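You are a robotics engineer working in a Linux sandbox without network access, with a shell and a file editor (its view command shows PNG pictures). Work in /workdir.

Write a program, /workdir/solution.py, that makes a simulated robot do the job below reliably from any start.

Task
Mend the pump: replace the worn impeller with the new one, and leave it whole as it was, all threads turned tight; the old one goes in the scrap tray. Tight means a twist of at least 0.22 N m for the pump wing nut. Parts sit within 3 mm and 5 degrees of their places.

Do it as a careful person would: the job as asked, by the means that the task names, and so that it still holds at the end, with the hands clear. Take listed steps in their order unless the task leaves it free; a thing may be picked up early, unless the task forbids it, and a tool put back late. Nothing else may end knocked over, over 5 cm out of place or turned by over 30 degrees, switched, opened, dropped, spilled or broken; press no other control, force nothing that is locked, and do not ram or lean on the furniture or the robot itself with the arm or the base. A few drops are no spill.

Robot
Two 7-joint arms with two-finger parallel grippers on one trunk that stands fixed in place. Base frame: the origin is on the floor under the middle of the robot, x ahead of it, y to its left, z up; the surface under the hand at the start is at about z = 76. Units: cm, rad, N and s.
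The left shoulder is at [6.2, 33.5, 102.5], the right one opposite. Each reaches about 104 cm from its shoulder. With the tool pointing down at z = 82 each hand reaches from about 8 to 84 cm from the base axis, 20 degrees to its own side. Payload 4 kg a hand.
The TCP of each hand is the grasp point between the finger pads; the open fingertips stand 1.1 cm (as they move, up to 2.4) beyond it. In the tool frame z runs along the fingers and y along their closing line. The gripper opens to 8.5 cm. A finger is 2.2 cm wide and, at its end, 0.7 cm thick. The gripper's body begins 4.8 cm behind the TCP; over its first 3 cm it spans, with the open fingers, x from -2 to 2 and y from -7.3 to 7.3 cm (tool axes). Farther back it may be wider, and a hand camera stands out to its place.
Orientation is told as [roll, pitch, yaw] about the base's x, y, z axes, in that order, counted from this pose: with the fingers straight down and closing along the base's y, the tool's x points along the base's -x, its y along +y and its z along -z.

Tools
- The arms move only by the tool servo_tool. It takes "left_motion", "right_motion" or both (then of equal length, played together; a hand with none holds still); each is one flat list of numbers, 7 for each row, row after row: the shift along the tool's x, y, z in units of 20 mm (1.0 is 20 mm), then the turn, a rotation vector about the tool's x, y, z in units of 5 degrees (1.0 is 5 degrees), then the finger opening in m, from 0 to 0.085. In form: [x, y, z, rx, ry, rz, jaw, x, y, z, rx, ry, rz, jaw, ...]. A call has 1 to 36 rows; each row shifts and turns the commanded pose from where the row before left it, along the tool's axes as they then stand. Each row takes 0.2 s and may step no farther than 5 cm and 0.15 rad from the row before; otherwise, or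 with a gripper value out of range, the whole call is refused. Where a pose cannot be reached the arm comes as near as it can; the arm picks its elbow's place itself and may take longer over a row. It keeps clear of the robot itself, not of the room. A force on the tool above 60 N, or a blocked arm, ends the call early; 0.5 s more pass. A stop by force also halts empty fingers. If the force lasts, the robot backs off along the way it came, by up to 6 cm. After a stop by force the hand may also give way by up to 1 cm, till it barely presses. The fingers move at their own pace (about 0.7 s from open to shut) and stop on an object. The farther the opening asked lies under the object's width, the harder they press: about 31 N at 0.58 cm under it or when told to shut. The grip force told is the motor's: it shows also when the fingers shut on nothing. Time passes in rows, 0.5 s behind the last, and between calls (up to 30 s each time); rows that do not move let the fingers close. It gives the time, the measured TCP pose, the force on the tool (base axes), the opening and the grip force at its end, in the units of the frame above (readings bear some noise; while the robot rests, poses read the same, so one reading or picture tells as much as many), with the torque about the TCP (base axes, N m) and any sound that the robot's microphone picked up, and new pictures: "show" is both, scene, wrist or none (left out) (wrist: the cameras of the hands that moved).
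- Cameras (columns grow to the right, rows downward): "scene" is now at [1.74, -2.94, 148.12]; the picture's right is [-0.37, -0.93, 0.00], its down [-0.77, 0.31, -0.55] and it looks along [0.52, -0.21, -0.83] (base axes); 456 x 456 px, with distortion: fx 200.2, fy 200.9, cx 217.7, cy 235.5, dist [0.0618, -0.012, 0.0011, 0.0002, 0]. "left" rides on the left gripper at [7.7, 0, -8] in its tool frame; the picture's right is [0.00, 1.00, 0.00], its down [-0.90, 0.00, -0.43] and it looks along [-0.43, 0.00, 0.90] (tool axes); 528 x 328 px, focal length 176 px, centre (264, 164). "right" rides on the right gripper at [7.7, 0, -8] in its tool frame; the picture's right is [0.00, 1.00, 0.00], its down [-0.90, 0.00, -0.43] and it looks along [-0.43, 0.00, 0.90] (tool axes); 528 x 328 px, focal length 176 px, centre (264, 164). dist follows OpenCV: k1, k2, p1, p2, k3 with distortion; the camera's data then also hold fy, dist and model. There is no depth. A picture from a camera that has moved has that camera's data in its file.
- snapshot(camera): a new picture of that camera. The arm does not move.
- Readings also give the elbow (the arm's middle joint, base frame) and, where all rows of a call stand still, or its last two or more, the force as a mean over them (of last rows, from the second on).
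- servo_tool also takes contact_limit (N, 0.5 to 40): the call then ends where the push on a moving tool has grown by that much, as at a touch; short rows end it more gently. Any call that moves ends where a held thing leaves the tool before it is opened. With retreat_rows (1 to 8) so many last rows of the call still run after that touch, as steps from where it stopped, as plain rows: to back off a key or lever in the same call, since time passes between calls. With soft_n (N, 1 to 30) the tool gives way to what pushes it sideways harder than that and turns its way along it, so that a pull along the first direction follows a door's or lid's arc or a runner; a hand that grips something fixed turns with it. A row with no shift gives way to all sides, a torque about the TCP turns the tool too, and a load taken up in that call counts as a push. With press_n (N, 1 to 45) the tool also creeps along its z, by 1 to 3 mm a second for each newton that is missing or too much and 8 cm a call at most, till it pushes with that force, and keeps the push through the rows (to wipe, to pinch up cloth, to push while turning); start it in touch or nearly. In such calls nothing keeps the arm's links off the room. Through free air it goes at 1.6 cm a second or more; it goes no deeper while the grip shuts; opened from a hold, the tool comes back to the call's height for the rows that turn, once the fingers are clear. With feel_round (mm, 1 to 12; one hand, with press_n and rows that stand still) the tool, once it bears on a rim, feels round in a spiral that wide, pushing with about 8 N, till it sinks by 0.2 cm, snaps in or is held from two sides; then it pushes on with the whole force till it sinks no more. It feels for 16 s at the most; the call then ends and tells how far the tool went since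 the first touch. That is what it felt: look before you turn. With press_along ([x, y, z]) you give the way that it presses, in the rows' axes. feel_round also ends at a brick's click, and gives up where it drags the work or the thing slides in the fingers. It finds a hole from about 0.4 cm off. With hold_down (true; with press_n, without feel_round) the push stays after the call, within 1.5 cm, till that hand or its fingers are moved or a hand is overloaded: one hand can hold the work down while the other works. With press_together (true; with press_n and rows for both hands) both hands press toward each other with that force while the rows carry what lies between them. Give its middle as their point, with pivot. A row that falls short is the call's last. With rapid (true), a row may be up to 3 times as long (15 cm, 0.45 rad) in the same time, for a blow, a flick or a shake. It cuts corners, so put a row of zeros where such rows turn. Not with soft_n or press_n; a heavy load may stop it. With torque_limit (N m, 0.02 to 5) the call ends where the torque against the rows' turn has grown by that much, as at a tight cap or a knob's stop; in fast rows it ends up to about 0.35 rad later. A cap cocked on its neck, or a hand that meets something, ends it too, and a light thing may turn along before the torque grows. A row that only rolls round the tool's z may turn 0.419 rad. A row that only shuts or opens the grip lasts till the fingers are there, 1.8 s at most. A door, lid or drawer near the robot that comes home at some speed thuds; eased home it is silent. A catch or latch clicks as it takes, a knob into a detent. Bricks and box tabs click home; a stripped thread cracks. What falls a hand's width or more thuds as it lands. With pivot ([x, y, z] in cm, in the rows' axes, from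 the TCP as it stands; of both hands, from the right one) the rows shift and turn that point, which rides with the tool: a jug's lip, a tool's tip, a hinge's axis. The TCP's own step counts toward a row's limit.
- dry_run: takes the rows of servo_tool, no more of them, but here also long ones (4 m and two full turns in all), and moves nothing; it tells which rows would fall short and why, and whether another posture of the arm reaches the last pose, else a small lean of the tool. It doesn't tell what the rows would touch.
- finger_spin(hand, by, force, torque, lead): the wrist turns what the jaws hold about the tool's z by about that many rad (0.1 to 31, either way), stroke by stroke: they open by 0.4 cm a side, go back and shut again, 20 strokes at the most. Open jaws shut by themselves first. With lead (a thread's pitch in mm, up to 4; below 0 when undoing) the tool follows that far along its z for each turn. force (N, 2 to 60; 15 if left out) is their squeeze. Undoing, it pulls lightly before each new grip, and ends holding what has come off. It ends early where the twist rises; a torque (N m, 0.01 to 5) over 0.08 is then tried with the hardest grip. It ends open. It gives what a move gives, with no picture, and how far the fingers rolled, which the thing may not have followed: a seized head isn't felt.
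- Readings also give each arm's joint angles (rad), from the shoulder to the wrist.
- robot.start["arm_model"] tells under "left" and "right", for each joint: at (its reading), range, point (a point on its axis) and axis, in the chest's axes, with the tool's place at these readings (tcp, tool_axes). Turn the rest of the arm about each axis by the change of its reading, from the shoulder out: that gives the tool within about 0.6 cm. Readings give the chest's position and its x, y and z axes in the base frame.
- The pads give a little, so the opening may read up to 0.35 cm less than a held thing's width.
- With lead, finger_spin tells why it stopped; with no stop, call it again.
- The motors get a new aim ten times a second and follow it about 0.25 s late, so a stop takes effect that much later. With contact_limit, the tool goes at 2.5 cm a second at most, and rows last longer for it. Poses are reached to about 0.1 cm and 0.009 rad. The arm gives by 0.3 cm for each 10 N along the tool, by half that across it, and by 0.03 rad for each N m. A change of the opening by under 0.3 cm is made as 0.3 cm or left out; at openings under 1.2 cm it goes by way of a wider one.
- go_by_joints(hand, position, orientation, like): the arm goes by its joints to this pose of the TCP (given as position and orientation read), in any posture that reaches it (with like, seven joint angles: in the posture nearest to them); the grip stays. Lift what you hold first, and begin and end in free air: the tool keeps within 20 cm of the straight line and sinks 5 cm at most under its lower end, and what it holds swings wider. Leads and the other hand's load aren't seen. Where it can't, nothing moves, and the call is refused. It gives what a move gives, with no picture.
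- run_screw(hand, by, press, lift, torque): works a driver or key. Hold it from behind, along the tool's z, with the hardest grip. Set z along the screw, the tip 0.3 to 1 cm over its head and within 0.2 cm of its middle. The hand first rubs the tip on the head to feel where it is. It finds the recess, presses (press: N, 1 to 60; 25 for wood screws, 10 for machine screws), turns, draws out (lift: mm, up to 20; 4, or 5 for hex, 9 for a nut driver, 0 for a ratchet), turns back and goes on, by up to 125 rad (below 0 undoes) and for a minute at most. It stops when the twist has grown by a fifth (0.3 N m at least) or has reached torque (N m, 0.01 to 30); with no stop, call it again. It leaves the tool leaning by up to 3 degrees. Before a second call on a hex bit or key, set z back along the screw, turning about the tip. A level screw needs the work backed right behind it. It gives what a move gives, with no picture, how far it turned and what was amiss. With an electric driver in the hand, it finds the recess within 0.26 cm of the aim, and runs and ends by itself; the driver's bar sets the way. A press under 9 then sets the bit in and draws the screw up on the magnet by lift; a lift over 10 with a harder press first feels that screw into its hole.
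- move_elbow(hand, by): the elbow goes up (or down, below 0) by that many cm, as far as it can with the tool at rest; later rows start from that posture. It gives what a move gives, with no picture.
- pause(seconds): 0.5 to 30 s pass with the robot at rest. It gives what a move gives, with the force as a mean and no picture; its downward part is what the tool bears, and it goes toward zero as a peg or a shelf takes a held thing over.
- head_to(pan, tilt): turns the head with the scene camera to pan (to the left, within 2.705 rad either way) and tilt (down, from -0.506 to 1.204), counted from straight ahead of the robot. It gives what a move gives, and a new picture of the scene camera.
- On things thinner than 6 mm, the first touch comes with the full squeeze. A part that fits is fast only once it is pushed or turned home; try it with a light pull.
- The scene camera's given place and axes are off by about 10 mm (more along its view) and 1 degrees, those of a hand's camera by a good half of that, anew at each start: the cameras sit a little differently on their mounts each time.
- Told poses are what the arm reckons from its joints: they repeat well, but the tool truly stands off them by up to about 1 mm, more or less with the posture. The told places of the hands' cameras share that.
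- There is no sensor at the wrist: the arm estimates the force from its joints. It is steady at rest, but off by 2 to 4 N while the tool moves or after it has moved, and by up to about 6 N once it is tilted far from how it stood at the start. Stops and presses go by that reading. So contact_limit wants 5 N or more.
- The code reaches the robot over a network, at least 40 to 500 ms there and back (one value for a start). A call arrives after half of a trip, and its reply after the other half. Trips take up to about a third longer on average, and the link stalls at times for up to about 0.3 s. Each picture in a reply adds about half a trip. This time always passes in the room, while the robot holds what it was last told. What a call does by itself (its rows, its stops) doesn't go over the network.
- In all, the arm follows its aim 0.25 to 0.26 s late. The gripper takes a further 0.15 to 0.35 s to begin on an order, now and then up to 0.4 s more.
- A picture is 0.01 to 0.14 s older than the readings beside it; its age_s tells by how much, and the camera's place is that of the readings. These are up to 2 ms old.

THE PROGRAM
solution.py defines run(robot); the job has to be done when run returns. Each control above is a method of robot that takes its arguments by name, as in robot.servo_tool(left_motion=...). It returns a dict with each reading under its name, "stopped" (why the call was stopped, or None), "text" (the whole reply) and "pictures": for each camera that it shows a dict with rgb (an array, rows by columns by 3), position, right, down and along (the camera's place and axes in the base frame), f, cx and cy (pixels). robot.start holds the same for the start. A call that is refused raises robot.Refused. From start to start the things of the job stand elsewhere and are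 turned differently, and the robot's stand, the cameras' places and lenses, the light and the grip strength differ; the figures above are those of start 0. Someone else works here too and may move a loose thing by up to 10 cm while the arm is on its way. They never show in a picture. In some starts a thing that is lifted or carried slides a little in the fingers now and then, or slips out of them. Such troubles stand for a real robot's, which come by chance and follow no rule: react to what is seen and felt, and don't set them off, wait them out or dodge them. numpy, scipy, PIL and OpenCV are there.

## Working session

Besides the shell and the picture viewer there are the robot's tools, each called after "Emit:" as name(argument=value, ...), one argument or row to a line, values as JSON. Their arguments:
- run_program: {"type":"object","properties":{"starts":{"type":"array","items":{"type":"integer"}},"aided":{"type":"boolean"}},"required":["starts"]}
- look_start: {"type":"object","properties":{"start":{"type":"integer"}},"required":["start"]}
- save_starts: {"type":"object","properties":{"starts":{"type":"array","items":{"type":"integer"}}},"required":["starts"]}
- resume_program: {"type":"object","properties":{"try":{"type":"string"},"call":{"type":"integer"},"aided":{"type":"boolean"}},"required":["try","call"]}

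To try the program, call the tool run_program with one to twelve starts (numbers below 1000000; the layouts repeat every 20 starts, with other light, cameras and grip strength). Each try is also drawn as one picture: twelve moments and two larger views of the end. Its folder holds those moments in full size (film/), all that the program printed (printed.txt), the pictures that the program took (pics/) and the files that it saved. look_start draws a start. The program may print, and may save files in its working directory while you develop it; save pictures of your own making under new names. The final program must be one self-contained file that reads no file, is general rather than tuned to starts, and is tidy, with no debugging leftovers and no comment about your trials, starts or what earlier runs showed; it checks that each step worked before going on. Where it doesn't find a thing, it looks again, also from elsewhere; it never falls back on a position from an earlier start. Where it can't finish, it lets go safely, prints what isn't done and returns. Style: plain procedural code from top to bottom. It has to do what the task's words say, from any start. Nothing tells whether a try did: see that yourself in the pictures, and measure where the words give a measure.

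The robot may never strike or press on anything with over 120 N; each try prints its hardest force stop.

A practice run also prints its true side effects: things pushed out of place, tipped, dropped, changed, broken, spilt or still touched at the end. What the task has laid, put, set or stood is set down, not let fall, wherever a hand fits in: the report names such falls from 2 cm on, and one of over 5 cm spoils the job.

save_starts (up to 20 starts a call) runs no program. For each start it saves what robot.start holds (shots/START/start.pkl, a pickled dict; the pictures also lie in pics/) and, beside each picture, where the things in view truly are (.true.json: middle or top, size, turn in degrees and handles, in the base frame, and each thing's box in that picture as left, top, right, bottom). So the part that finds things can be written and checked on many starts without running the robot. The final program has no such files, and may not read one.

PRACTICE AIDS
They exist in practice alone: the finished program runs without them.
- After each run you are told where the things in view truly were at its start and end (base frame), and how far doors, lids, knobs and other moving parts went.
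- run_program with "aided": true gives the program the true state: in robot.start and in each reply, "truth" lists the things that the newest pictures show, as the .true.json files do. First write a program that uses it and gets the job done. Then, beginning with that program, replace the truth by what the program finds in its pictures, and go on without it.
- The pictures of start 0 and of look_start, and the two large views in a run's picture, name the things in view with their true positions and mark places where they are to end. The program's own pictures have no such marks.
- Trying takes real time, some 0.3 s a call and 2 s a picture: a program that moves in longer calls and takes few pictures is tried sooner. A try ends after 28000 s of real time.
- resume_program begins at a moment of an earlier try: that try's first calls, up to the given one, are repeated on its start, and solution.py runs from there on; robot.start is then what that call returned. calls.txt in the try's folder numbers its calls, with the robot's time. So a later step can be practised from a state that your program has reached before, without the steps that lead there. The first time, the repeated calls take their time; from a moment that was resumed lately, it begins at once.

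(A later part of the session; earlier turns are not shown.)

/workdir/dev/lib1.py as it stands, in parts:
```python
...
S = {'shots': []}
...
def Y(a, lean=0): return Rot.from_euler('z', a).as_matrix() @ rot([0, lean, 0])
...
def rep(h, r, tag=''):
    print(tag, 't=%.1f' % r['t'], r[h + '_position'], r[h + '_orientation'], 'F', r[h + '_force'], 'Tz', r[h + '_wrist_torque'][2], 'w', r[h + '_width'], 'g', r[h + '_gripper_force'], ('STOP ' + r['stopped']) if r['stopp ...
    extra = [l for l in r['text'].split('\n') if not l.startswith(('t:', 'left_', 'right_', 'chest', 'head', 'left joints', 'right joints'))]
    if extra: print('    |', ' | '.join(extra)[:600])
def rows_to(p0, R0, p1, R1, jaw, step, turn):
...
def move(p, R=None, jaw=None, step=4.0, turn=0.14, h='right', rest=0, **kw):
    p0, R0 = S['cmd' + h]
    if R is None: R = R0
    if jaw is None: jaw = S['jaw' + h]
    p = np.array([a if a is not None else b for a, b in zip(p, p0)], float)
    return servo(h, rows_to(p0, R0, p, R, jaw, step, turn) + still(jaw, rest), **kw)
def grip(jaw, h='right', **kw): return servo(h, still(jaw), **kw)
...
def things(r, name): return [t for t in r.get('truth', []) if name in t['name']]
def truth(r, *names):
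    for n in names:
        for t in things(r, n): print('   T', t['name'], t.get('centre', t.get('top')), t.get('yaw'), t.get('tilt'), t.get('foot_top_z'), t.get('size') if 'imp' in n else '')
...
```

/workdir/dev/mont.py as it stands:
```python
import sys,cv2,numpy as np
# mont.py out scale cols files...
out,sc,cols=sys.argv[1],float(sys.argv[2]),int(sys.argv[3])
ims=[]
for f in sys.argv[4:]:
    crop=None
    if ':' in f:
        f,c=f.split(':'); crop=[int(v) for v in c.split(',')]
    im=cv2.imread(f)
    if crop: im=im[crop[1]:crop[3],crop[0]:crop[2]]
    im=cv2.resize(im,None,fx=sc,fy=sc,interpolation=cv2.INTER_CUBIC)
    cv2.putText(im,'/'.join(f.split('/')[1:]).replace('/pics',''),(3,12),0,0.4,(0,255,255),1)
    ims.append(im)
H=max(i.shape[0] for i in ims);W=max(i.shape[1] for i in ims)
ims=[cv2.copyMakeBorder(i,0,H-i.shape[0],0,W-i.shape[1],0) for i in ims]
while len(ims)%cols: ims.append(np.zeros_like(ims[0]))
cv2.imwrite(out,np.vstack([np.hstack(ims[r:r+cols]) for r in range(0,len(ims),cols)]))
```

```bash
cd /workdir; head -12 runs/007_start0/printed.txt | cut -c1-150; P=runs/007_start0/pics; python3 dev/mont.py dev/a.png 1.2 3 $P/049_right.png $P/055_right.png $P/056_right.png $P/121_right.png $P/126_right.png $P/128_right.png $P/135_right.png $P/138_right.png $P/139_right.png;  python3 dev/mont.py dev/b.png 4 2 $P/138_right.png:150,0,390,200 $P/139_right.png:150,50,390,250
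```

```text
joints t=8.5 [45.98, -26.03, 111.94] [0.0, -0.002, -1.567] F [1.3, 0.0, 0.3] Tz -0.06 w 8.51 g 0.1 
   q [-0.182, 0.255, -0.478, 1.358, 0.119, 1.557, 1.29] [16.01, -35.5, 143.3]
11 pull dz 0.01 dF -3.6 [53.07, -10.62, 93.62] 3.47
12 pull dz 0.29 dF 1.3 [53.01, -10.69, 94.02] 3.47
nut off->[ 53.  -10.7  96.5] t=123.8 [53.02, -10.67, 96.91] [0.0, 0.001, -1.571] F [1.0, 1.1, 0.7] Tz -0.05 w 3.47 g 25.3 
   T pump wing nut [53.0, -10.7, 94.6] 9.0 2 [93.6, 95.6] 
   T pump wing nut [53.0, -24.3, 90.9] -90.0 0 [90.0, 91.8] 
down->[58.  -0.5 78.1] t=130.8 [58.01, -0.48, 79.23] [0.0, 0.001, -1.571] F [1.3, 1.3, 1.9] Tz -0.1 w 3.47 g 25.2 STOP stopped in row 8 (right hand): 
    | stopped in row 8 (right hand): the force on the tool changed by as much as was asked; the commanded pose now lies on the row's line, as far alon
   T pump wing nut [58.1, -0.5, 76.9] 9.0 0 [76.0, 77.8] 
   T pump wing nut [53.0, -24.3, 90.9] -90.0 0 [90.0, 91.8] 
11 pull dz 0.00 dF -3.4 [53.02, -24.37, 93.59] 3.47
```

View /workdir/dev/a.png

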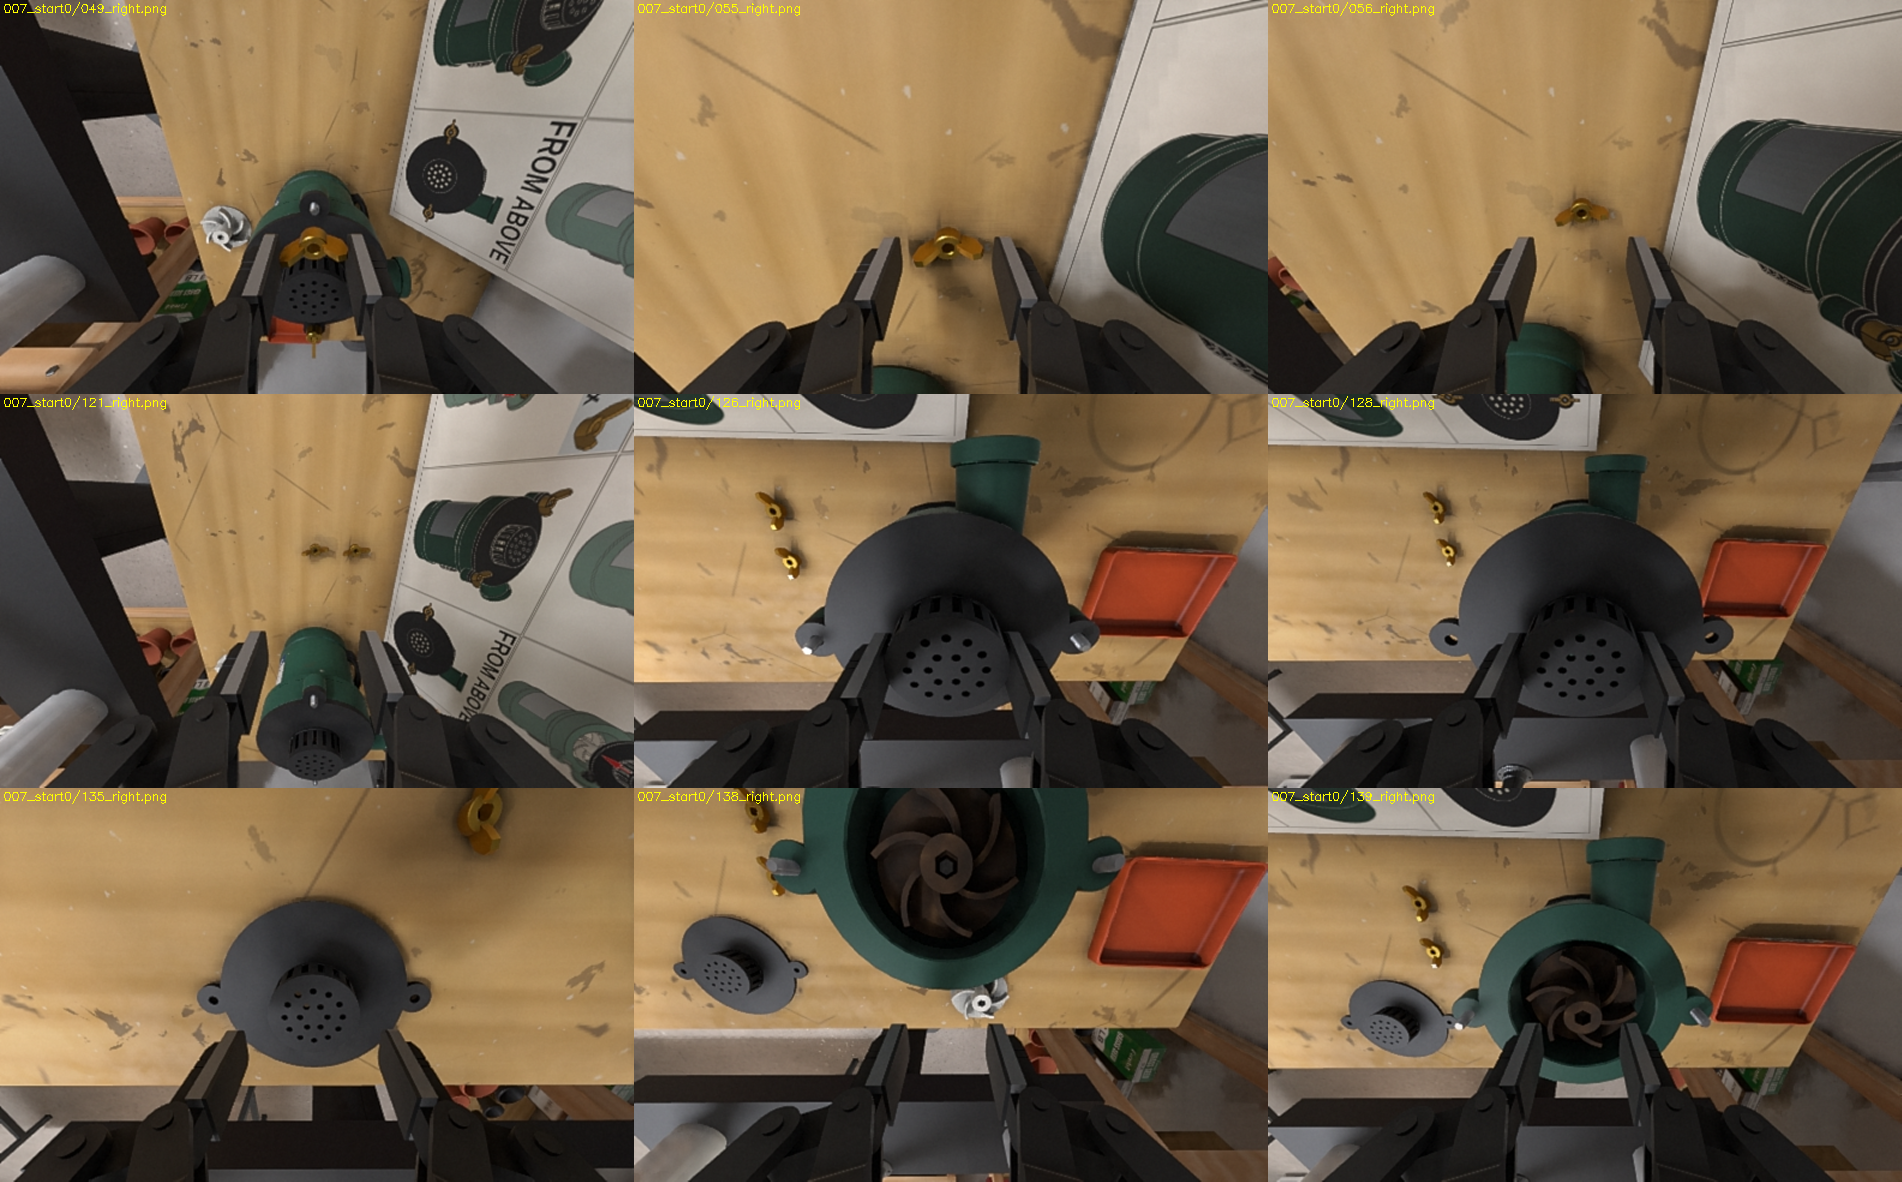

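View /workdir/dev/b.png

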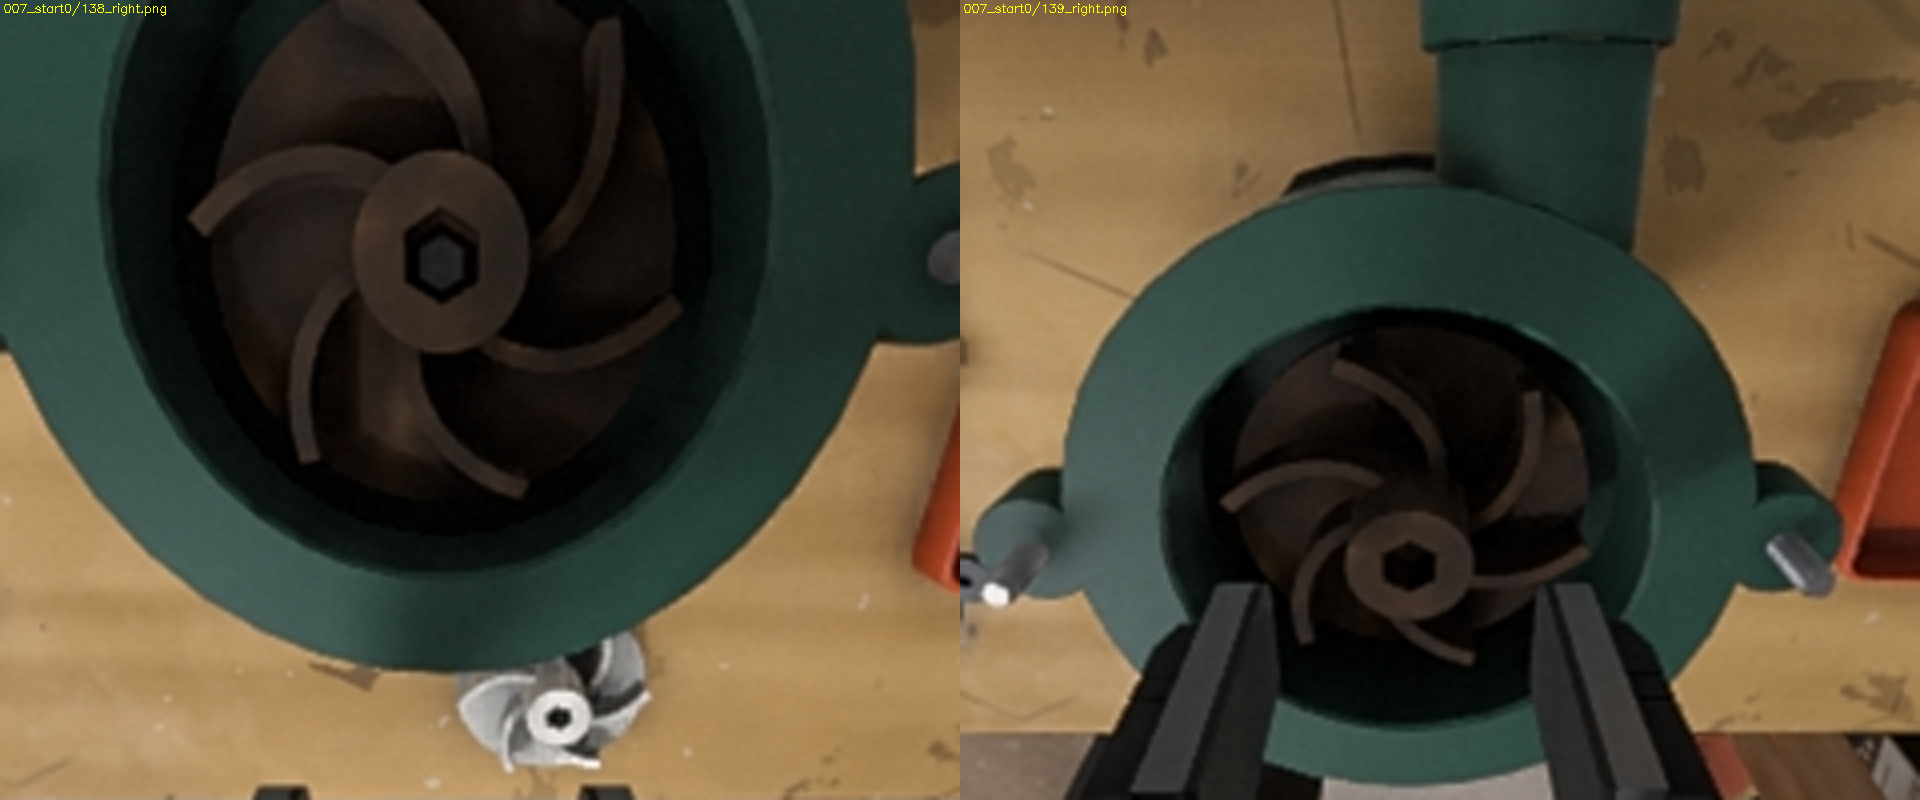

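```bash
cd /workdir
cat > dev/tri.py <<'E'
import json,numpy as np
def ray(f,uv):
    c=json.load(open(f)); d=np.array(c['along'])+np.array(c['right'])*(uv[0]-c['cx'])/c['f']+np.array(c['down'])*(uv[1]-c['cy'])/c['f']
    return np.array(c['position']),d/np.linalg.norm(d)
def tri(obs):
    A=0;b=0
    for f,uv in obs:
        o,d=ray(f,uv);M=np.eye(3)-np.outer(d,d);A=A+M;b=b+M@o
    return np.linalg.solve(A,b)
if __name__=='__main__':
    a='runs/007_start0/pics/138_right.json';b='runs/007_start0/pics/139_right.json'
    for n,p,q in [('hub',(260.5,63),(262.5,191.5)),('vane',(199.2,56.7),(217,175.5)),('vane2',(319,76),(306.5,188.5)),('vane3',(280,122.5),(277.5,214.5))]:
        print(n,tri([(a,p),(b,q)]).round(2))
E
python3 dev/tri.py
```

```text
hub [ 53.74 -17.49  91.87]
vane [ 54.18 -14.02  90.4 ]
vane2 [ 53.18 -20.84  90.65]
vane3 [ 50.49 -18.71  90.5 ]
```

```bash
cd /workdir; sed -i "s/    if extra: print/    extra = [l for l in extra if l != r['stopped']]\n    if extra: print/; s/('STOP ' + r\['stopped'\])/('STOP ' + r['stopped'][:70])/" dev/lib1.py; cat > dev/e7.py <<'E'
PI = np.pi
def job(robot):
    c = np.array([53.05, -17.58, 0])
    S['jawright'] = 4
    move([c[0], c[1], 91.5], Y(-PI), jaw=3.2, step=1, rest=2, tag='at hub')
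    grip(0, show='wrist', tag='hub held')
    for z in [91.7, 91.9, 92.1, 92.4, 92.8, 93.4, 94.2]:
        r = move([None, None, z], step=0.2, rest=2, contact_limit=15, show='wrist' if z in (92.4, 94.2) else 'none', tag='pull'); truth(r, 'worn', 'sump')
        if r['stopped']: return
    r = move([None, None, 98], step=1, rest=2, show='wrist', tag='out'); truth(r, 'worn', 'sump')
    move([49.2, -40.5, 98], quiet=True, show='wrist', tag='over tray')
    move([49.2, -40.5, 81.6], quiet=True, show='wrist', tag='over tray')
    r = move([49.2, -40.5, 79.8], step=0.2, contact_limit=5, tag='down')
    r = grip(4, show='wrist', tag='in tray'); truth(r, 'worn', 'tray')
    move([None, None, 86], quiet=True, show='wrist', tag='in tray')
    move([None, None, 98], quiet=True, show='wrist', tag='in tray')
    move([c[0], c[1], 98], quiet=True, show='wrist', tag='shaft')
    move([c[0], c[1], 93.5], quiet=True, show='wrist', tag='shaft')
    move([c[0] - 6, c[1], 93.5], quiet=True, show='wrist', tag='shaft')
    move([c[0], c[1], 94], Y(-PI / 2), quiet=True, show='wrist', tag='shaft')
    move([c[0], c[1] - 6, 94], Y(-PI / 2), quiet=True, show='wrist', tag='shaft')
E
cat dev/lib1.py dev/e7.py > solution.py
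```

```text
(no output)
```

Emit:
resume_program(
  try="007_start0",
  call=108,
  aided=true,
)

```text
start 0: the program ran to its end; ended at 364 s after 21 calls; force stops 0; side effects: none; picture: runs/008_start0/film.png
truly, at the start (base frame, cm): new impeller middle [39.8, -21.4, 77.4], turned -78.0 degrees; strainer cover middle [53.0, -17.5, 90.8], turned -90.0 degrees; pump wing nut middle [53.0, -10.7, 90.9], turned -90.0 degrees; pump wing nut middle [53.0, -24.3, 90.9], turned -90.0 degrees; scrap tray top [49.2, -40.5, 76.4], turned 88.0 degrees; plant label middle [74.2, 12.0, 122.8], turned -87.0 degrees; labels drawer middle [75.6, 9.2, 123.9], slid to 0.0 (shut 0.0, open 11.2); pump leaflet middle [73.9, 1.8, 89.3], turned -91.0 degrees; seed tin middle [73.3, 21.0, 123.4], turned -87.0 degrees; zinnia drawer middle [75.6, 9.2, 130.1], slid to 0.0 (shut 0.0, open 11.2); sunflower drawer middle [75.6, 19.7, 123.9], slid to 0.0 (shut 0.0, open 11.2); spare sump pump middle [54.3, -17.5, 83.4], turned -90.0 degrees; dill drawer middle [75.6, 9.2, 136.3], slid to -0.0 (shut 0.0, open 11.2); seed tin middle [73.3, 21.0, 135.8], turned -91.0 degrees; can press ram middle [78.8, -25.0, 121.1], slid to -0.0 (shut 0.0, open 13.0); basil drawer middle [75.6, 19.7, 136.3], slid to -0.0 (shut 0.0, open 11.2)
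truly, at the end (base frame, cm): new impeller middle [39.8, -21.4, 77.4], turned -78.0 degrees; strainer cover middle [43.1, 7.5, 77.3], turned -90.0 degrees; pump wing nut middle [58.2, -0.5, 76.9], turned 10.0 degrees; pump wing nut middle [53.1, -0.4, 76.9], turned -169.0 degrees; worn impeller middle [49.2, -40.5, 77.8], turned -90.0 degrees; scrap tray top [49.2, -40.5, 76.4], turned 88.0 degrees; spare sump pump middle [54.3, -17.6, 83.4], turned -90.0 degrees; scrap tray middle [49.2, -40.5, 77.1], turned 88.0 degrees; pump leaflet middle [73.9, 1.8, 89.3], turned -91.0 degrees; seed tin middle [73.3, 31.5, 123.4], turned -91.0 degrees; seed tin middle [73.3, 21.0, 123.4], turned -87.0 degrees; marigold drawer middle [75.6, 30.2, 123.9], slid to 0.0 (shut 0.0, open 11.2); can press ram middle [78.8, -25.0, 121.1], slid to -0.0 (shut 0.0, open 13.0); oily rag middle [58.0, 43.9, 76.7], its own corners [[45.7, 55.1, 76.5], [45.9, 34.3, 76.3], [69.6, 32.0, 76.3], [70.2, 55.7, 76.5]], 85% lying open; sunflower drawer middle [75.6, 19.7, 123.9], slid to 0.0 (shut 0.0, open 11.2); seed tin middle [73.3, 21.0, 129.6], turned -88.0 degrees
truly, parts that move: labels drawer slides from 0 (shut) to 112 (open) mm: 0 at the start, 0 to 0 on the way, 0 at the end; zinnia drawer slides from 0 (shut) to 112 (open) mm: 0 at the start, 0 to 0 on the way, 0 at the end; sunflower drawer slides from 0 (shut) to 112 (open) mm: 0 at the start, 0 to 0 on the way, 0 at the end; dill drawer slides from 0 (shut) to 112 (open) mm: -0 at the start, -0 to -0 on the way, -0 at the end; can press ram slides from 0 (shut) to 130 (open) mm: -0 at the start, -0 to -0 on the way, -0 at the end; basil drawer slides from 0 (shut) to 112 (open) mm: -0 at the start, -0 to -0 on the way, -0 at the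 end; boot dryer timer dial turns from 0 (shut) to 120 (open) degrees: 0 at the start, 0 to 0 on the way, 0 at the end; marigold drawer slides from 0 (shut) to 112 (open) mm: 0 at the start, 0 to 0 on the way, 0 at the end
 0.2, -1.1] Tz -0.15 w 2.23 g 30.9 
pull->[ 53.05 -17.58  91.7 ] t=327.2 [53.0, -17.62, 91.71] [-0.003, 0.0, 3.14] F [1.2, 0.2, -1.6] Tz -0.19 w 2.23 g 30.7 
   T worn impeller [53.0, -17.6, 88.9] -90.0 1 [87.5, 90.4] 
   T spare sump pump [54.3, -17.6, 83.4] -90.0 0 [76.0, 90.8] 
pull->[ 53.05 -17.58  91.9 ] t=328.8 [52.98, -17.61, 91.94] [-0.003, 0.0, 3.14] F [0.8, -0.1, -1.6] Tz -0.26 w 2.23 g 30.7 
   T worn impeller [53.0, -17.6, 89.1] -90.0 1 [87.7, 90.6] 
   T spare sump pump [54.3, -17.6, 83.4] -90.0 0 [76.0, 90.8] 
pull->[ 53.05 -17.58  92.1 ] t=330.2 [52.97, -17.6, 92.09] [-0.003, 0.0, 3.14] F [1.1, 0.1, -1.3] Tz -0.27 w 2.23 g 30.6 
   T worn impeller [53.0, -17.6, 89.3] -90.0 1 [87.9, 90.7] 
   T spare sump pump [54.3, -17.6, 83.4] -90.0 0 [76.0, 90.8] 
pull->[ 53.05 -17.58  92.4 ] t=331.8 [52.99, -17.61, 92.36] [-0.003, 0.0, 3.14] F [0.4, 0.2, -1.1] Tz -0.22 w 2.23 g 31.4 
   T worn impeller [53.0, -17.6, 89.5] -90.0 1 [88.1, 91.0] 
   T spare sump pump [54.3, -17.6, 83.4] -90.0 0 [76.0, 90.8] 
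pull->[ 53.05 -17.58  92.8 ] t=333.5 [52.98, -17.55, 92.77] [-0.002, -0.002, 3.14] F [0.4, -0.2, -1.5] Tz -0.19 w 2.23 g 31.0 
   T worn impeller [53.0, -17.6, 90.0] -90.0 1 [88.5, 91.4] 
   T spare sump pump [54.3, -17.6, 83.4] -90.0 0 [76.0, 90.8] 
pull->[ 53.05 -17.58  93.4 ] t=335.3 [52.97, -17.59, 93.42] [-0.003, 0.0, 3.14] F [0.2, 0.3, -1.1] Tz -0.24 w 2.23 g 30.2 
   T worn impeller [53.0, -17.6, 90.6] -90.0 1 [89.2, 92.1] 
   T spare sump pump [54.3, -17.6, 83.4] -90.0 0 [76.0, 90.8] 
pull->[ 53.05 -17.58  94.2 ] t=337.4 [53.0, -17.59, 94.17] [-0.003, 0.0, 3.14] F [1.2, 1.1, 0.0] Tz -0.16 w 2.23 g 30.6 
   T worn impeller [53.0, -17.6, 91.4] -90.0 1 [89.9, 92.8] 
   T spare sump pump [54.3, -17.6, 83.4] -90.0 0 [76.0, 90.8] 
out->[ 53.05 -17.58  98.  ] t=339.6 [53.0, -17.59, 98.0] [-0.003, 0.0, 3.14] F [0.8, 2.7, -0.9] Tz -0.15 w 2.23 g 31.0 
   T worn impeller [53.0, -17.6, 95.2] -90.0 1 [93.8, 96.7] 
   T spare sump pump [54.3, -17.6, 83.4] -90.0 0 [76.0, 90.8] 
down->[ 49.2 -40.5  79.8] t=347.6 [49.21, -40.51, 80.63] [0.002, 0.003, 3.14] F [1.8, 1.8, 0.3] Tz -0.22 w 2.23 g 30.9 STOP stopped in row 7 (right hand): the force on the tool changed by as muc
in tray->[ 49.21 -40.51  80.63] t=349.0 [49.21, -40.51, 80.63] [0.002, 0.003, 3.14] F [1.9, 1.6, 0.0] Tz -0.21 w 4.05 g 0.1 
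   T worn impeller [49.2, -40.5, 77.8] -90.0 0 [76.4, 79.2] 
   T scrap tray [49.2, -40.5, 76.4] 88.0 None None 
   T scrap tray [49.2, -40.5, 77.1] 88.0 0 [76.0, 78.2]
```

```bash
cd /workdir; R=$(ls -d runs/* | tail -1); echo $R; head -8 $R/printed.txt | cut -c1-170; tail -1 $R/calls.txt; ls $R/pics/*.png | xargs -n1 basename | tr '\n' ' '
```

```text
runs/008_start0
at hub->[ 53.05 -17.58  91.5 ] t=324.0 [53.02, -17.59, 91.47] [-0.003, 0.0, 3.14] F [1.6, 0.1, -1.5] Tz -0.12 w 3.15 g 0.1 
hub held->[ 53.05 -17.58  91.5 ] t=325.4 [53.03, -17.59, 91.51] [-0.002, 0.0, 3.14] F [1.6, 0.2, -1.1] Tz -0.15 w 2.23 g 30.9 
pull->[ 53.05 -17.58  91.7 ] t=327.2 [53.0, -17.62, 91.71] [-0.003, 0.0, 3.14] F [1.2, 0.2, -1.6] Tz -0.19 w 2.23 g 30.7 
   T worn impeller [53.0, -17.6, 88.9] -90.0 1 [87.5, 90.4] 
   T spare sump pump [54.3, -17.6, 83.4] -90.0 0 [76.0, 90.8] 
pull->[ 53.05 -17.58  91.9 ] t=328.8 [52.98, -17.61, 91.94] [-0.003, 0.0, 3.14] F [0.8, -0.1, -1.6] Tz -0.26 w 2.23 g 30.7 
   T worn impeller [53.0, -17.6, 89.1] -90.0 1 [87.7, 90.6] 
   T spare sump pump [54.3, -17.6, 83.4] -90.0 0 [76.0, 90.8] 
129 363.8 s servo_tool
140_right.png 143_right.png 147_right.png 150_right.png 151_right.png 152_right.png 154_right.png 156_right.png 157_right.png 158_right.png 159_right.png 160_right.png 161_right.png 162_right.png 164_right.png 
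```

```bash
cd /workdir; P=runs/008_start0/pics; python3 dev/mont.py dev/a.png 1.2 3 $P/143_right.png $P/151_right.png $P/154_right.png $P/157_right.png $P/159_right.png $P/162_right.png;  python3 dev/mont.py dev/b.png 4 3 $P/160_right.png:190,110,340,260 $P/161_right.png:190,10,340,160 $P/164_right.png:190,10,340,160
```

```text
(no output)
```

View /workdir/dev/a.png

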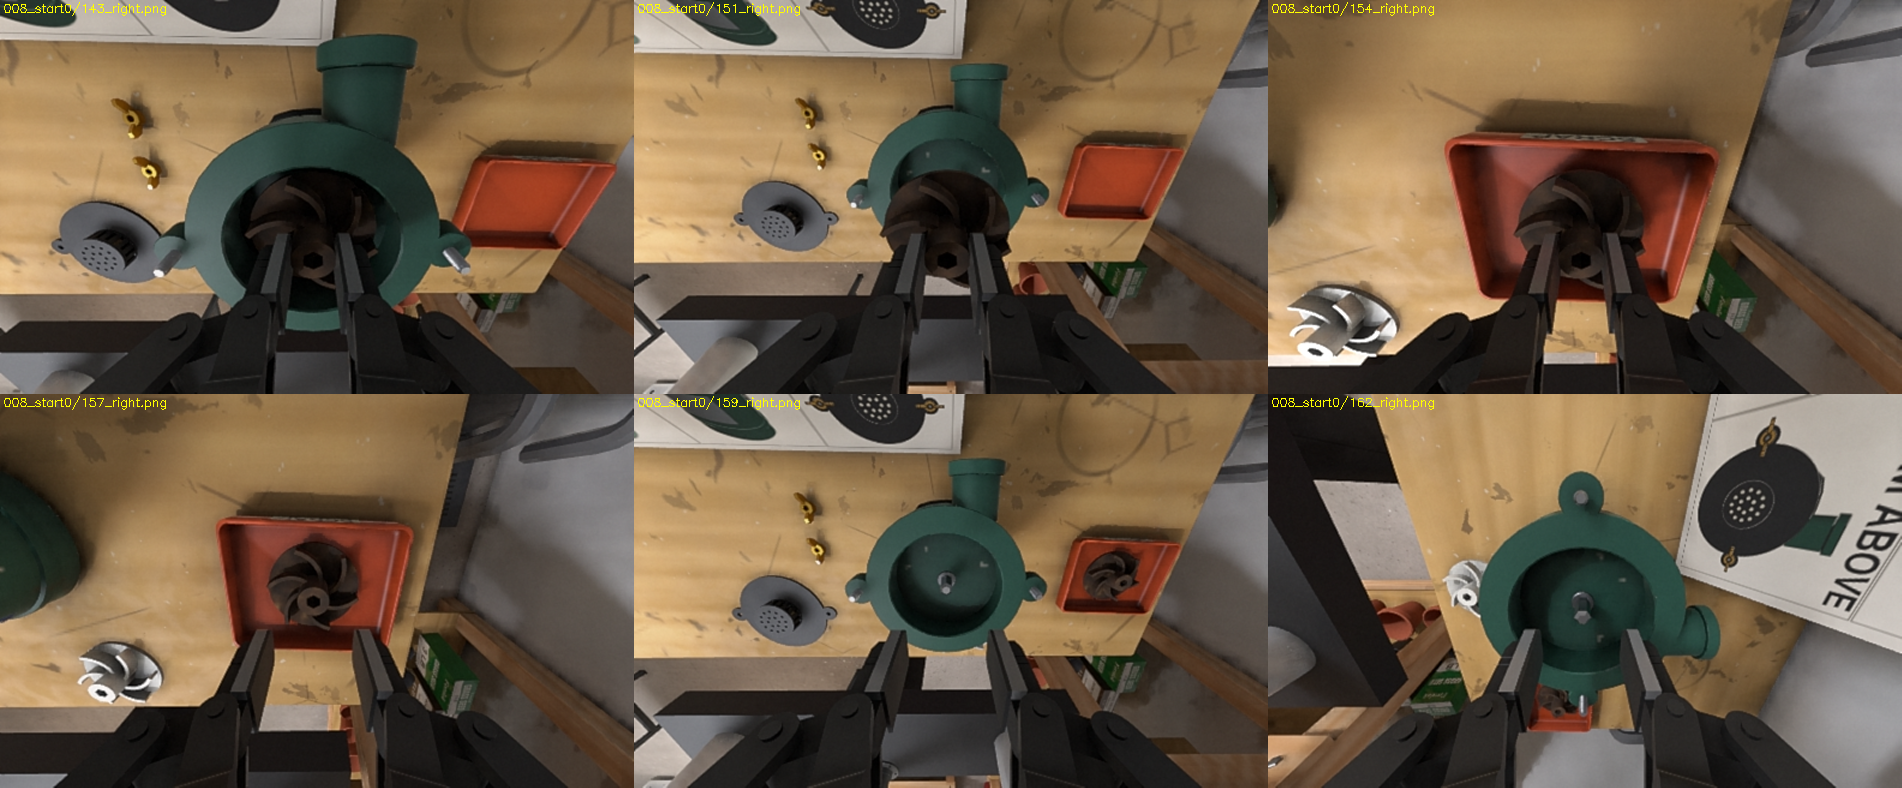

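View /workdir/dev/b.png

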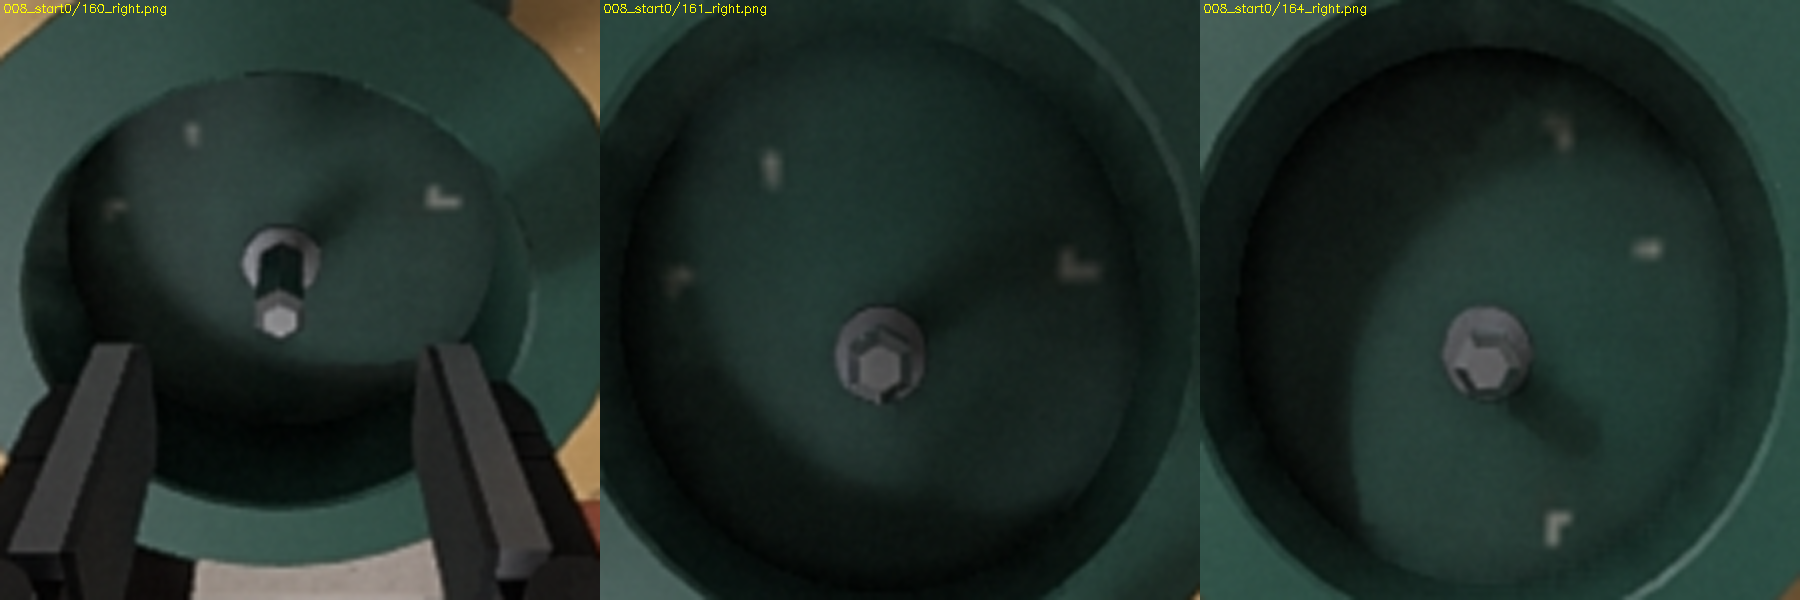

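```bash
cd /workdir
cat > dev/e8.py <<'E'
PI = np.pi; D = np.radians
def tr(r, n, near=None):
    ts = things(r, n)
    if near is not None: ts.sort(key=lambda t: np.hypot(*(np.array(t['centre'][:2]) - near[:2])))
    t = ts[0]; return '%s %s yaw %s tilt %s z %s' % (n, t['centre'], t['yaw'], t['tilt'], t['foot_top_z'])
def brief(r): return '%s F %s w %s %s' % (r['right_position'], r['right_force'], r['right_width'], 'STOP' if r['stopped'] else '')
def job(robot):
    c = np.array([53.05, -17.58, 0])
    S['jawright'] = 4
    move([c[0], c[1], 91.5], Y(-PI), jaw=3.2, step=1, quiet=True)
    grip(0, quiet=True)
    move([None, None, 98], step=1, quiet=True)
    move([49.2, -40.5, 98], quiet=True); move([49.2, -40.5, 81.2], quiet=True)
    r = move([49.2, -40.5, 79.8], step=0.2, contact_limit=5, quiet=True)
    grip(4, quiet=True); move([None, None, 98], quiet=True)
    move([39.8, -21.4, 98], Y(-PI / 2), quiet=True); move([39.8, -21.4, 98], Y(0), quiet=True)
    move([39.8, -21.4, 84], quiet=True, show='wrist', tag='new imp')
    move([39.8, -21.4, 80.2], quiet=True, show='wrist', tag='new imp')
    r = grip(0, show='wrist', tag='new held')
    r = move([None, None, 97], show='wrist', tag='new up', quiet=True); print(tr(r, 'new'))
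    move([c[0], c[1], 97], Y(-PI / 2), quiet=True)
    y0 = D(-12 - 180)
    for dx, dy, da in [(0, 0, 0), (.1, 0, 0), (-.2, 0, 0), (0, .2, 0), (0, 0, 5), (0, 0, -10), (0, 0, 20), (0, -.3, 0), (0, 0, 0)]:
        r = move([c[0] + dx, c[1] + dy, 94.5], Y(y0 + D(da)), quiet=True, show='wrist', tag='imp over'); a = tr(r, 'new')
        r = move([None, None, 91.0], step=0.25, contact_limit=6, quiet=True, show='wrist', tag='imp in')
        print((dx, dy, da), a, '\n     ->', brief(r), tr(r, 'new'), things(r, 'sump')[0]['centre'], things(r, 'sump')[0]['yaw'])
        if (dx, dy, da) != (0, 0, 0) or S.get('again'): pass
        S['n'] = S.get('n', 0) + 1
        if S['n'] < 9: move([None, None, 94.5], step=1, quiet=True)
    r = grip(4, show='wrist', quiet=True, tag='imp seated'); print(tr(r, 'new'))
    move([None, None, 97], quiet=True, show='wrist', tag='imp seated')
    move([43.1, 7.5, 97], Y(-PI), jaw=6.8, quiet=True, show='wrist', tag='cover on table')
    move([43.1, 7.5, 79.1], quiet=True, show='wrist', tag='cover on table'); grip(0, quiet=True)
    r = move([None, None, 97], show='wrist', tag='cover up', quiet=True); print(tr(r, 'cover'))
    move([c[0], c[1], 97], quiet=True, show='wrist', tag='cover over')
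    S['n'] = 0
    for dx, dy, da in [(0, 0, 0), (.1, 0, 0), (-.2, 0, 0), (0, .2, 0), (0, 0, 1.5), (0, -.3, 0), (0, 0, 0)]:
        r = move([c[0] + dx, c[1] + dy, 94.5], Y(-PI + D(da)), quiet=True, show='wrist', tag='cover over'); a = tr(r, 'cover')
        r = move([None, None, 92.0], step=0.25, contact_limit=6, quiet=True, show='wrist', tag='cover in')
        print((dx, dy, da), a, '\n     ->', brief(r), tr(r, 'cover'), things(r, 'sump')[0]['centre'], things(r, 'sump')[0]['yaw'])
        S['n'] += 1
        if S['n'] < 7: move([None, None, 94.5], step=1, quiet=True)
    r = grip(6.8, show='wrist', quiet=True, tag='cover seated'); print(tr(r, 'cover'))
    move([None, None, 97], quiet=True, show='wrist', tag='cover seated')
    move([53.1, -0.4, 97], Y(D(-79)), jaw=4.6, quiet=True, show='wrist', tag='nut on table')
    move([53.1, -0.4, 78.7], quiet=True, show='wrist', tag='nut on table'); r = grip(2.5, show='wrist', tag='nut held')
    r = move([None, None, 97], show='wrist', tag='nut up', quiet=True); print(tr(r, 'nut', np.array([53, 0])))
    r = move([c[0], c[1] - 6.8, 95], Y(-PI / 2), show='wrist', tag='nut over'); print(tr(r, 'nut', c))
E
cat dev/lib1.py dev/e8.py > solution.py
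```

```text
(no output)
```

Emit:
resume_program(
  try="007_start0",
  call=108,
  aided=true,
)

```text
start 0: the program ran to its end; ended at 477 s after 75 calls; force stops 0; side effects: wj pu nut2 is still touched; picture: runs/009_start0/film.png
truly, at the start (base frame, cm): new impeller middle [39.8, -21.4, 77.4], turned -78.0 degrees; strainer cover middle [53.0, -17.5, 90.8], turned -90.0 degrees; pump wing nut middle [53.0, -10.7, 90.9], turned -90.0 degrees; pump wing nut middle [53.0, -24.3, 90.9], turned -90.0 degrees; scrap tray top [49.2, -40.5, 76.4], turned 88.0 degrees; plant label middle [74.2, 12.0, 122.8], turned -87.0 degrees; labels drawer middle [75.6, 9.2, 123.9], slid to 0.0 (shut 0.0, open 11.2); pump leaflet middle [73.9, 1.8, 89.3], turned -91.0 degrees; seed tin middle [73.3, 21.0, 123.4], turned -87.0 degrees; zinnia drawer middle [75.6, 9.2, 130.1], slid to 0.0 (shut 0.0, open 11.2); sunflower drawer middle [75.6, 19.7, 123.9], slid to 0.0 (shut 0.0, open 11.2); spare sump pump middle [54.3, -17.5, 83.4], turned -90.0 degrees; dill drawer middle [75.6, 9.2, 136.3], slid to -0.0 (shut 0.0, open 11.2); seed tin middle [73.3, 21.0, 135.8], turned -91.0 degrees; can press ram middle [78.8, -25.0, 121.1], slid to -0.0 (shut 0.0, open 13.0); basil drawer middle [75.6, 19.7, 136.3], slid to -0.0 (shut 0.0, open 11.2)
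truly, at the end (base frame, cm): new impeller middle [53.0, -17.6, 88.7], turned 93.0 degrees; strainer cover middle [53.0, -17.5, 90.8], turned -89.0 degrees; pump wing nut middle [58.2, -0.5, 76.9], turned 10.0 degrees; pump wing nut middle [53.0, -24.4, 93.0], turned -180.0 degrees; worn impeller middle [49.2, -40.5, 77.8], turned -90.0 degrees; scrap tray top [49.2, -40.5, 76.4], turned 88.0 degrees; spare sump pump middle [54.3, -17.6, 83.4], turned -90.0 degrees; scrap tray middle [49.2, -40.5, 77.1], turned 88.0 degrees; pump leaflet middle [73.9, 1.8, 89.3], turned -91.0 degrees; seed tin middle [73.3, 31.5, 123.4], turned -91.0 degrees; seed tin middle [73.3, 21.0, 123.4], turned -87.0 degrees; can press ram middle [78.8, -25.0, 121.1], slid to -0.0 (shut 0.0, open 13.0); marigold drawer middle [75.6, 30.2, 123.9], slid to 0.0 (shut 0.0, open 11.2); oily rag middle [58.0, 43.9, 76.7], its own corners [[45.7, 55.1, 76.5], [45.9, 34.3, 76.3], [69.6, 32.0, 76.3], [70.2, 55.7, 76.5]], 85% lying open; sunflower drawer middle [75.6, 19.7, 123.9], slid to 0.0 (shut 0.0, open 11.2); seed tin middle [73.3, 21.0, 129.6], turned -88.0 degrees
truly, parts that move: labels drawer slides from 0 (shut) to 112 (open) mm: 0 at the start, 0 to 0 on the way, 0 at the end; zinnia drawer slides from 0 (shut) to 112 (open) mm: 0 at the start, 0 to 0 on the way, 0 at the end; sunflower drawer slides from 0 (shut) to 112 (open) mm: 0 at the start, 0 to 0 on the way, 0 at the end; dill drawer slides from 0 (shut) to 112 (open) mm: -0 at the start, -0 to -0 on the way, -0 at the end; can press ram slides from 0 (shut) to 130 (open) mm: -0 at the start, -0 to -0 on the way, -0 at the end; basil drawer slides from 0 (shut) to 112 (open) mm: -0 at the start, -0 to -0 on the way, -0 at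 the end; marigold drawer slides from 0 (shut) to 112 (open) mm: 0 at the start, 0 to 0 on the way, 0 at the end
[89.0, 91.9] [54.3, -17.6, 83.4] -90.0
(0, -0.3, 0) new [53.1, -17.9, 91.8] yaw 91.0 tilt 1 z [90.3, 93.2] 
     -> [53.0, -17.61, 91.45] F [0.6, 2.7, -0.4] w 2.16 STOP new [53.0, -17.6, 88.7] yaw 92.0 tilt 1 z [87.2, 90.2] [54.3, -17.6, 83.4] -90.0
(0, 0, 0) new [53.1, -17.8, 91.7] yaw 91.0 tilt 1 z [90.2, 93.2] 
     -> [53.1, -17.7, 93.3] F [0.5, 1.3, -0.1] w 2.16 STOP new [53.1, -17.7, 90.6] yaw 91.0 tilt 1 z [89.1, 92.0] [54.3, -17.6, 83.4] -90.0
new [53.0, -17.6, 88.7] yaw 93.0 tilt 0 z [87.3, 90.1]
cover [43.1, 7.5, 95.2] yaw -89.0 tilt 0 z [93.9, 96.5]
(0, 0, 0) cover [52.8, -17.6, 92.8] yaw -89.0 tilt 0 z [91.5, 94.1] 
     -> [53.09, -17.59, 92.62] F [2.8, 2.3, -0.4] w 5.45 STOP cover [53.0, -17.6, 91.0] yaw -90.0 tilt 0 z [89.7, 92.3] [54.3, -17.6, 83.4] -90.0
(0.1, 0, 0) cover [52.9, -17.7, 92.9] yaw -89.0 tilt 0 z [91.5, 94.2] 
     -> [53.14, -17.61, 92.42] F [1.9, 1.9, 0.8] w 5.45 STOP cover [53.0, -17.6, 90.8] yaw -89.0 tilt 0 z [89.5, 92.1] [54.3, -17.6, 83.4] -90.0
(-0.2, 0, 0) cover [52.7, -17.6, 92.9] yaw -89.0 tilt 1 z [91.5, 94.3] 
     -> [52.77, -17.59, 93.69] F [1.1, 1.2, 0.4] w 5.45 STOP cover [52.7, -17.6, 92.1] yaw -89.0 tilt 0 z [90.7, 93.4] [54.3, -17.6, 83.4] -90.0
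(0, 0.2, 0) cover [52.9, -17.4, 92.9] yaw -89.0 tilt 1 z [91.5, 94.3] 
     -> [53.12, -17.51, 93.47] F [2.4, -0.5, 0.8] w 5.45 STOP cover [53.0, -17.5, 91.9] yaw -89.0 tilt 1 z [90.4, 93.3] [54.3, -17.6, 83.4] -90.0
(0, 0, 1.5) cover [52.9, -17.5, 92.9] yaw -87.0 tilt 0 z [91.5, 94.2] 
     -> [53.01, -17.48, 93.67] F [0.6, 1.7, 1.2] w 5.45 STOP cover [52.9, -17.5, 92.1] yaw -87.0 tilt 0 z [90.7, 93.4] [54.3, -17.6, 83.4] -90.0
(0, -0.3, 0) cover [52.9, -17.9, 93.0] yaw -89.0 tilt 0 z [91.6, 94.3] 
     -> [53.04, -17.89, 93.7] F [2.7, 0.6, -0.5] w 5.45 STOP cover [52.9, -17.9, 92.1] yaw -89.0 tilt 0 z [90.8, 93.4] [54.3, -17.6, 83.4] -90.0
(0, 0, 0) cover [52.9, -17.6, 92.9] yaw -89.0 tilt 0 z [91.5, 94.2] 
     -> [53.09, -17.5, 92.39] F [2.8, -0.7, 0.3] w 5.45 STOP cover [53.0, -17.5, 90.8] yaw -89.0 tilt 0 z [89.5, 92.1] [54.3, -17.6, 83.4] -90.0
cover [53.0, -17.5, 90.8] yaw -89.0 tilt 0 z [89.5, 92.1]
nut held->[53.1 -0.4 78.7] t=470.5 [52.99, -0.48, 78.73] [-0.002, 0.004, -1.377] F [1.3, 2.8, 1.3] Tz -0.08 w 3.47 g 26.6 
nut [53.0, -0.5, 95.1] yaw -169.0 tilt 0 z [94.2, 96.0]
nut over->[ 53.05 -24.38  95.  ] t=476.3 [53.01, -24.39, 94.9] [0.0, 0.005, -1.571] F [1.1, 1.6, -0.6] Tz -0.17 w 3.47 g 26.0 
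nut [53.0, -24.4, 93.0] yaw -180.0 tilt 0 z [92.1, 93.9]
```

```bash
cd /workdir; R=$(ls -d runs/* | tail -1); echo $R; head -20 $R/printed.txt | cut -c1-190; tail -1 $R/calls.txt
```

```text
runs/009_start0
new held->[ 39.8 -21.4  80.2] t=350.3 [39.82, -21.42, 80.15] [0.003, 0.0, -0.001] F [1.2, 1.0, 0.9] Tz -0.07 w 2.16 g 30.7 
new [39.8, -21.5, 94.2] yaw -78.0 tilt 0 z [92.8, 95.6]
(0, 0, 0) new [53.1, -17.6, 91.7] yaw 91.0 tilt 0 z [90.2, 93.1] 
     -> [53.03, -17.57, 91.47] F [-2.1, 2.6, 1.5] w 2.16 STOP new [53.1, -17.6, 88.7] yaw 91.0 tilt 1 z [87.3, 90.1] [54.3, -17.6, 83.4] -90.0
(0.1, 0, 0) new [53.3, -17.7, 91.7] yaw 90.0 tilt 0 z [90.3, 93.1] 
     -> [53.22, -17.62, 93.32] F [-1.1, 0.8, 1.4] w 2.16 STOP new [53.2, -17.6, 90.6] yaw 91.0 tilt 2 z [89.0, 92.1] [54.3, -17.6, 83.4] -90.0
(-0.2, 0, 0) new [52.8, -17.6, 91.8] yaw 91.0 tilt 2 z [90.3, 93.4] 
     -> [52.99, -17.56, 91.47] F [1.2, 1.8, 1.4] w 2.16 STOP new [53.0, -17.6, 88.7] yaw 91.0 tilt 1 z [87.2, 90.2] [54.3, -17.6, 83.4] -90.0
(0, 0.2, 0) new [53.0, -17.4, 91.8] yaw 91.0 tilt 2 z [90.2, 93.3] 
     -> [53.03, -17.56, 91.45] F [2.9, -0.9, 1.6] w 2.16 STOP new [53.0, -17.5, 88.7] yaw 91.0 tilt 1 z [87.2, 90.2] [54.3, -17.6, 83.4] -90.0
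(0, 0, 5) new [53.0, -17.4, 91.7] yaw 96.0 tilt 1 z [90.3, 93.2] 
     -> [53.0, -17.54, 91.42] F [1.3, -1.2, -0.3] w 2.16 STOP new [53.0, -17.6, 88.7] yaw 96.0 tilt 1 z [87.3, 90.1] [54.3, -17.6, 83.4] -90.0
(0, 0, -10) new [53.0, -17.5, 91.8] yaw 81.0 tilt 1 z [90.3, 93.3] 
     -> [53.03, -17.58, 93.14] F [1.1, 0.1, 1.7] w 2.16 STOP new [53.1, -17.6, 90.4] yaw 82.0 tilt 1 z [88.9, 91.9] [54.3, -17.6, 83.4] -90.0
(0, 0, 20) new [53.1, -17.5, 91.8] yaw 111.0 tilt 1 z [90.4, 93.2] 
     -> [53.03, -17.56, 93.21] F [0.6, 1.8, 1.6] w 2.16 STOP new [53.1, -17.6, 90.5] yaw 111.0 tilt 1 z [89.0, 91.9] [54.3, -17.6, 83.4] -90.0
(0, -0.3, 0) new [53.1, -17.9, 91.8] yaw 91.0 tilt 1 z [90.3, 93.2] 
     -> [53.0, -17.61, 91.45] F [0.6, 2.7, -0.4] w 2.16 STOP new [53.0, -17.6, 88.7] yaw 92.0 tilt 1 z [87.2, 90.2] [54.3, -17.6, 83.4] -90.0
(0, 0, 0) new [53.1, -17.8, 91.7] yaw 91.0 tilt 1 z [90.2, 93.2] 
     -> [53.1, -17.7, 93.3] F [0.5, 1.3, -0.1] w 2.16 STOP new [53.1, -17.7, 90.6] yaw 91.0 tilt 1 z [89.1, 92.0] [54.3, -17.6, 83.4] -90.0
183 476.3 s servo_tool
```

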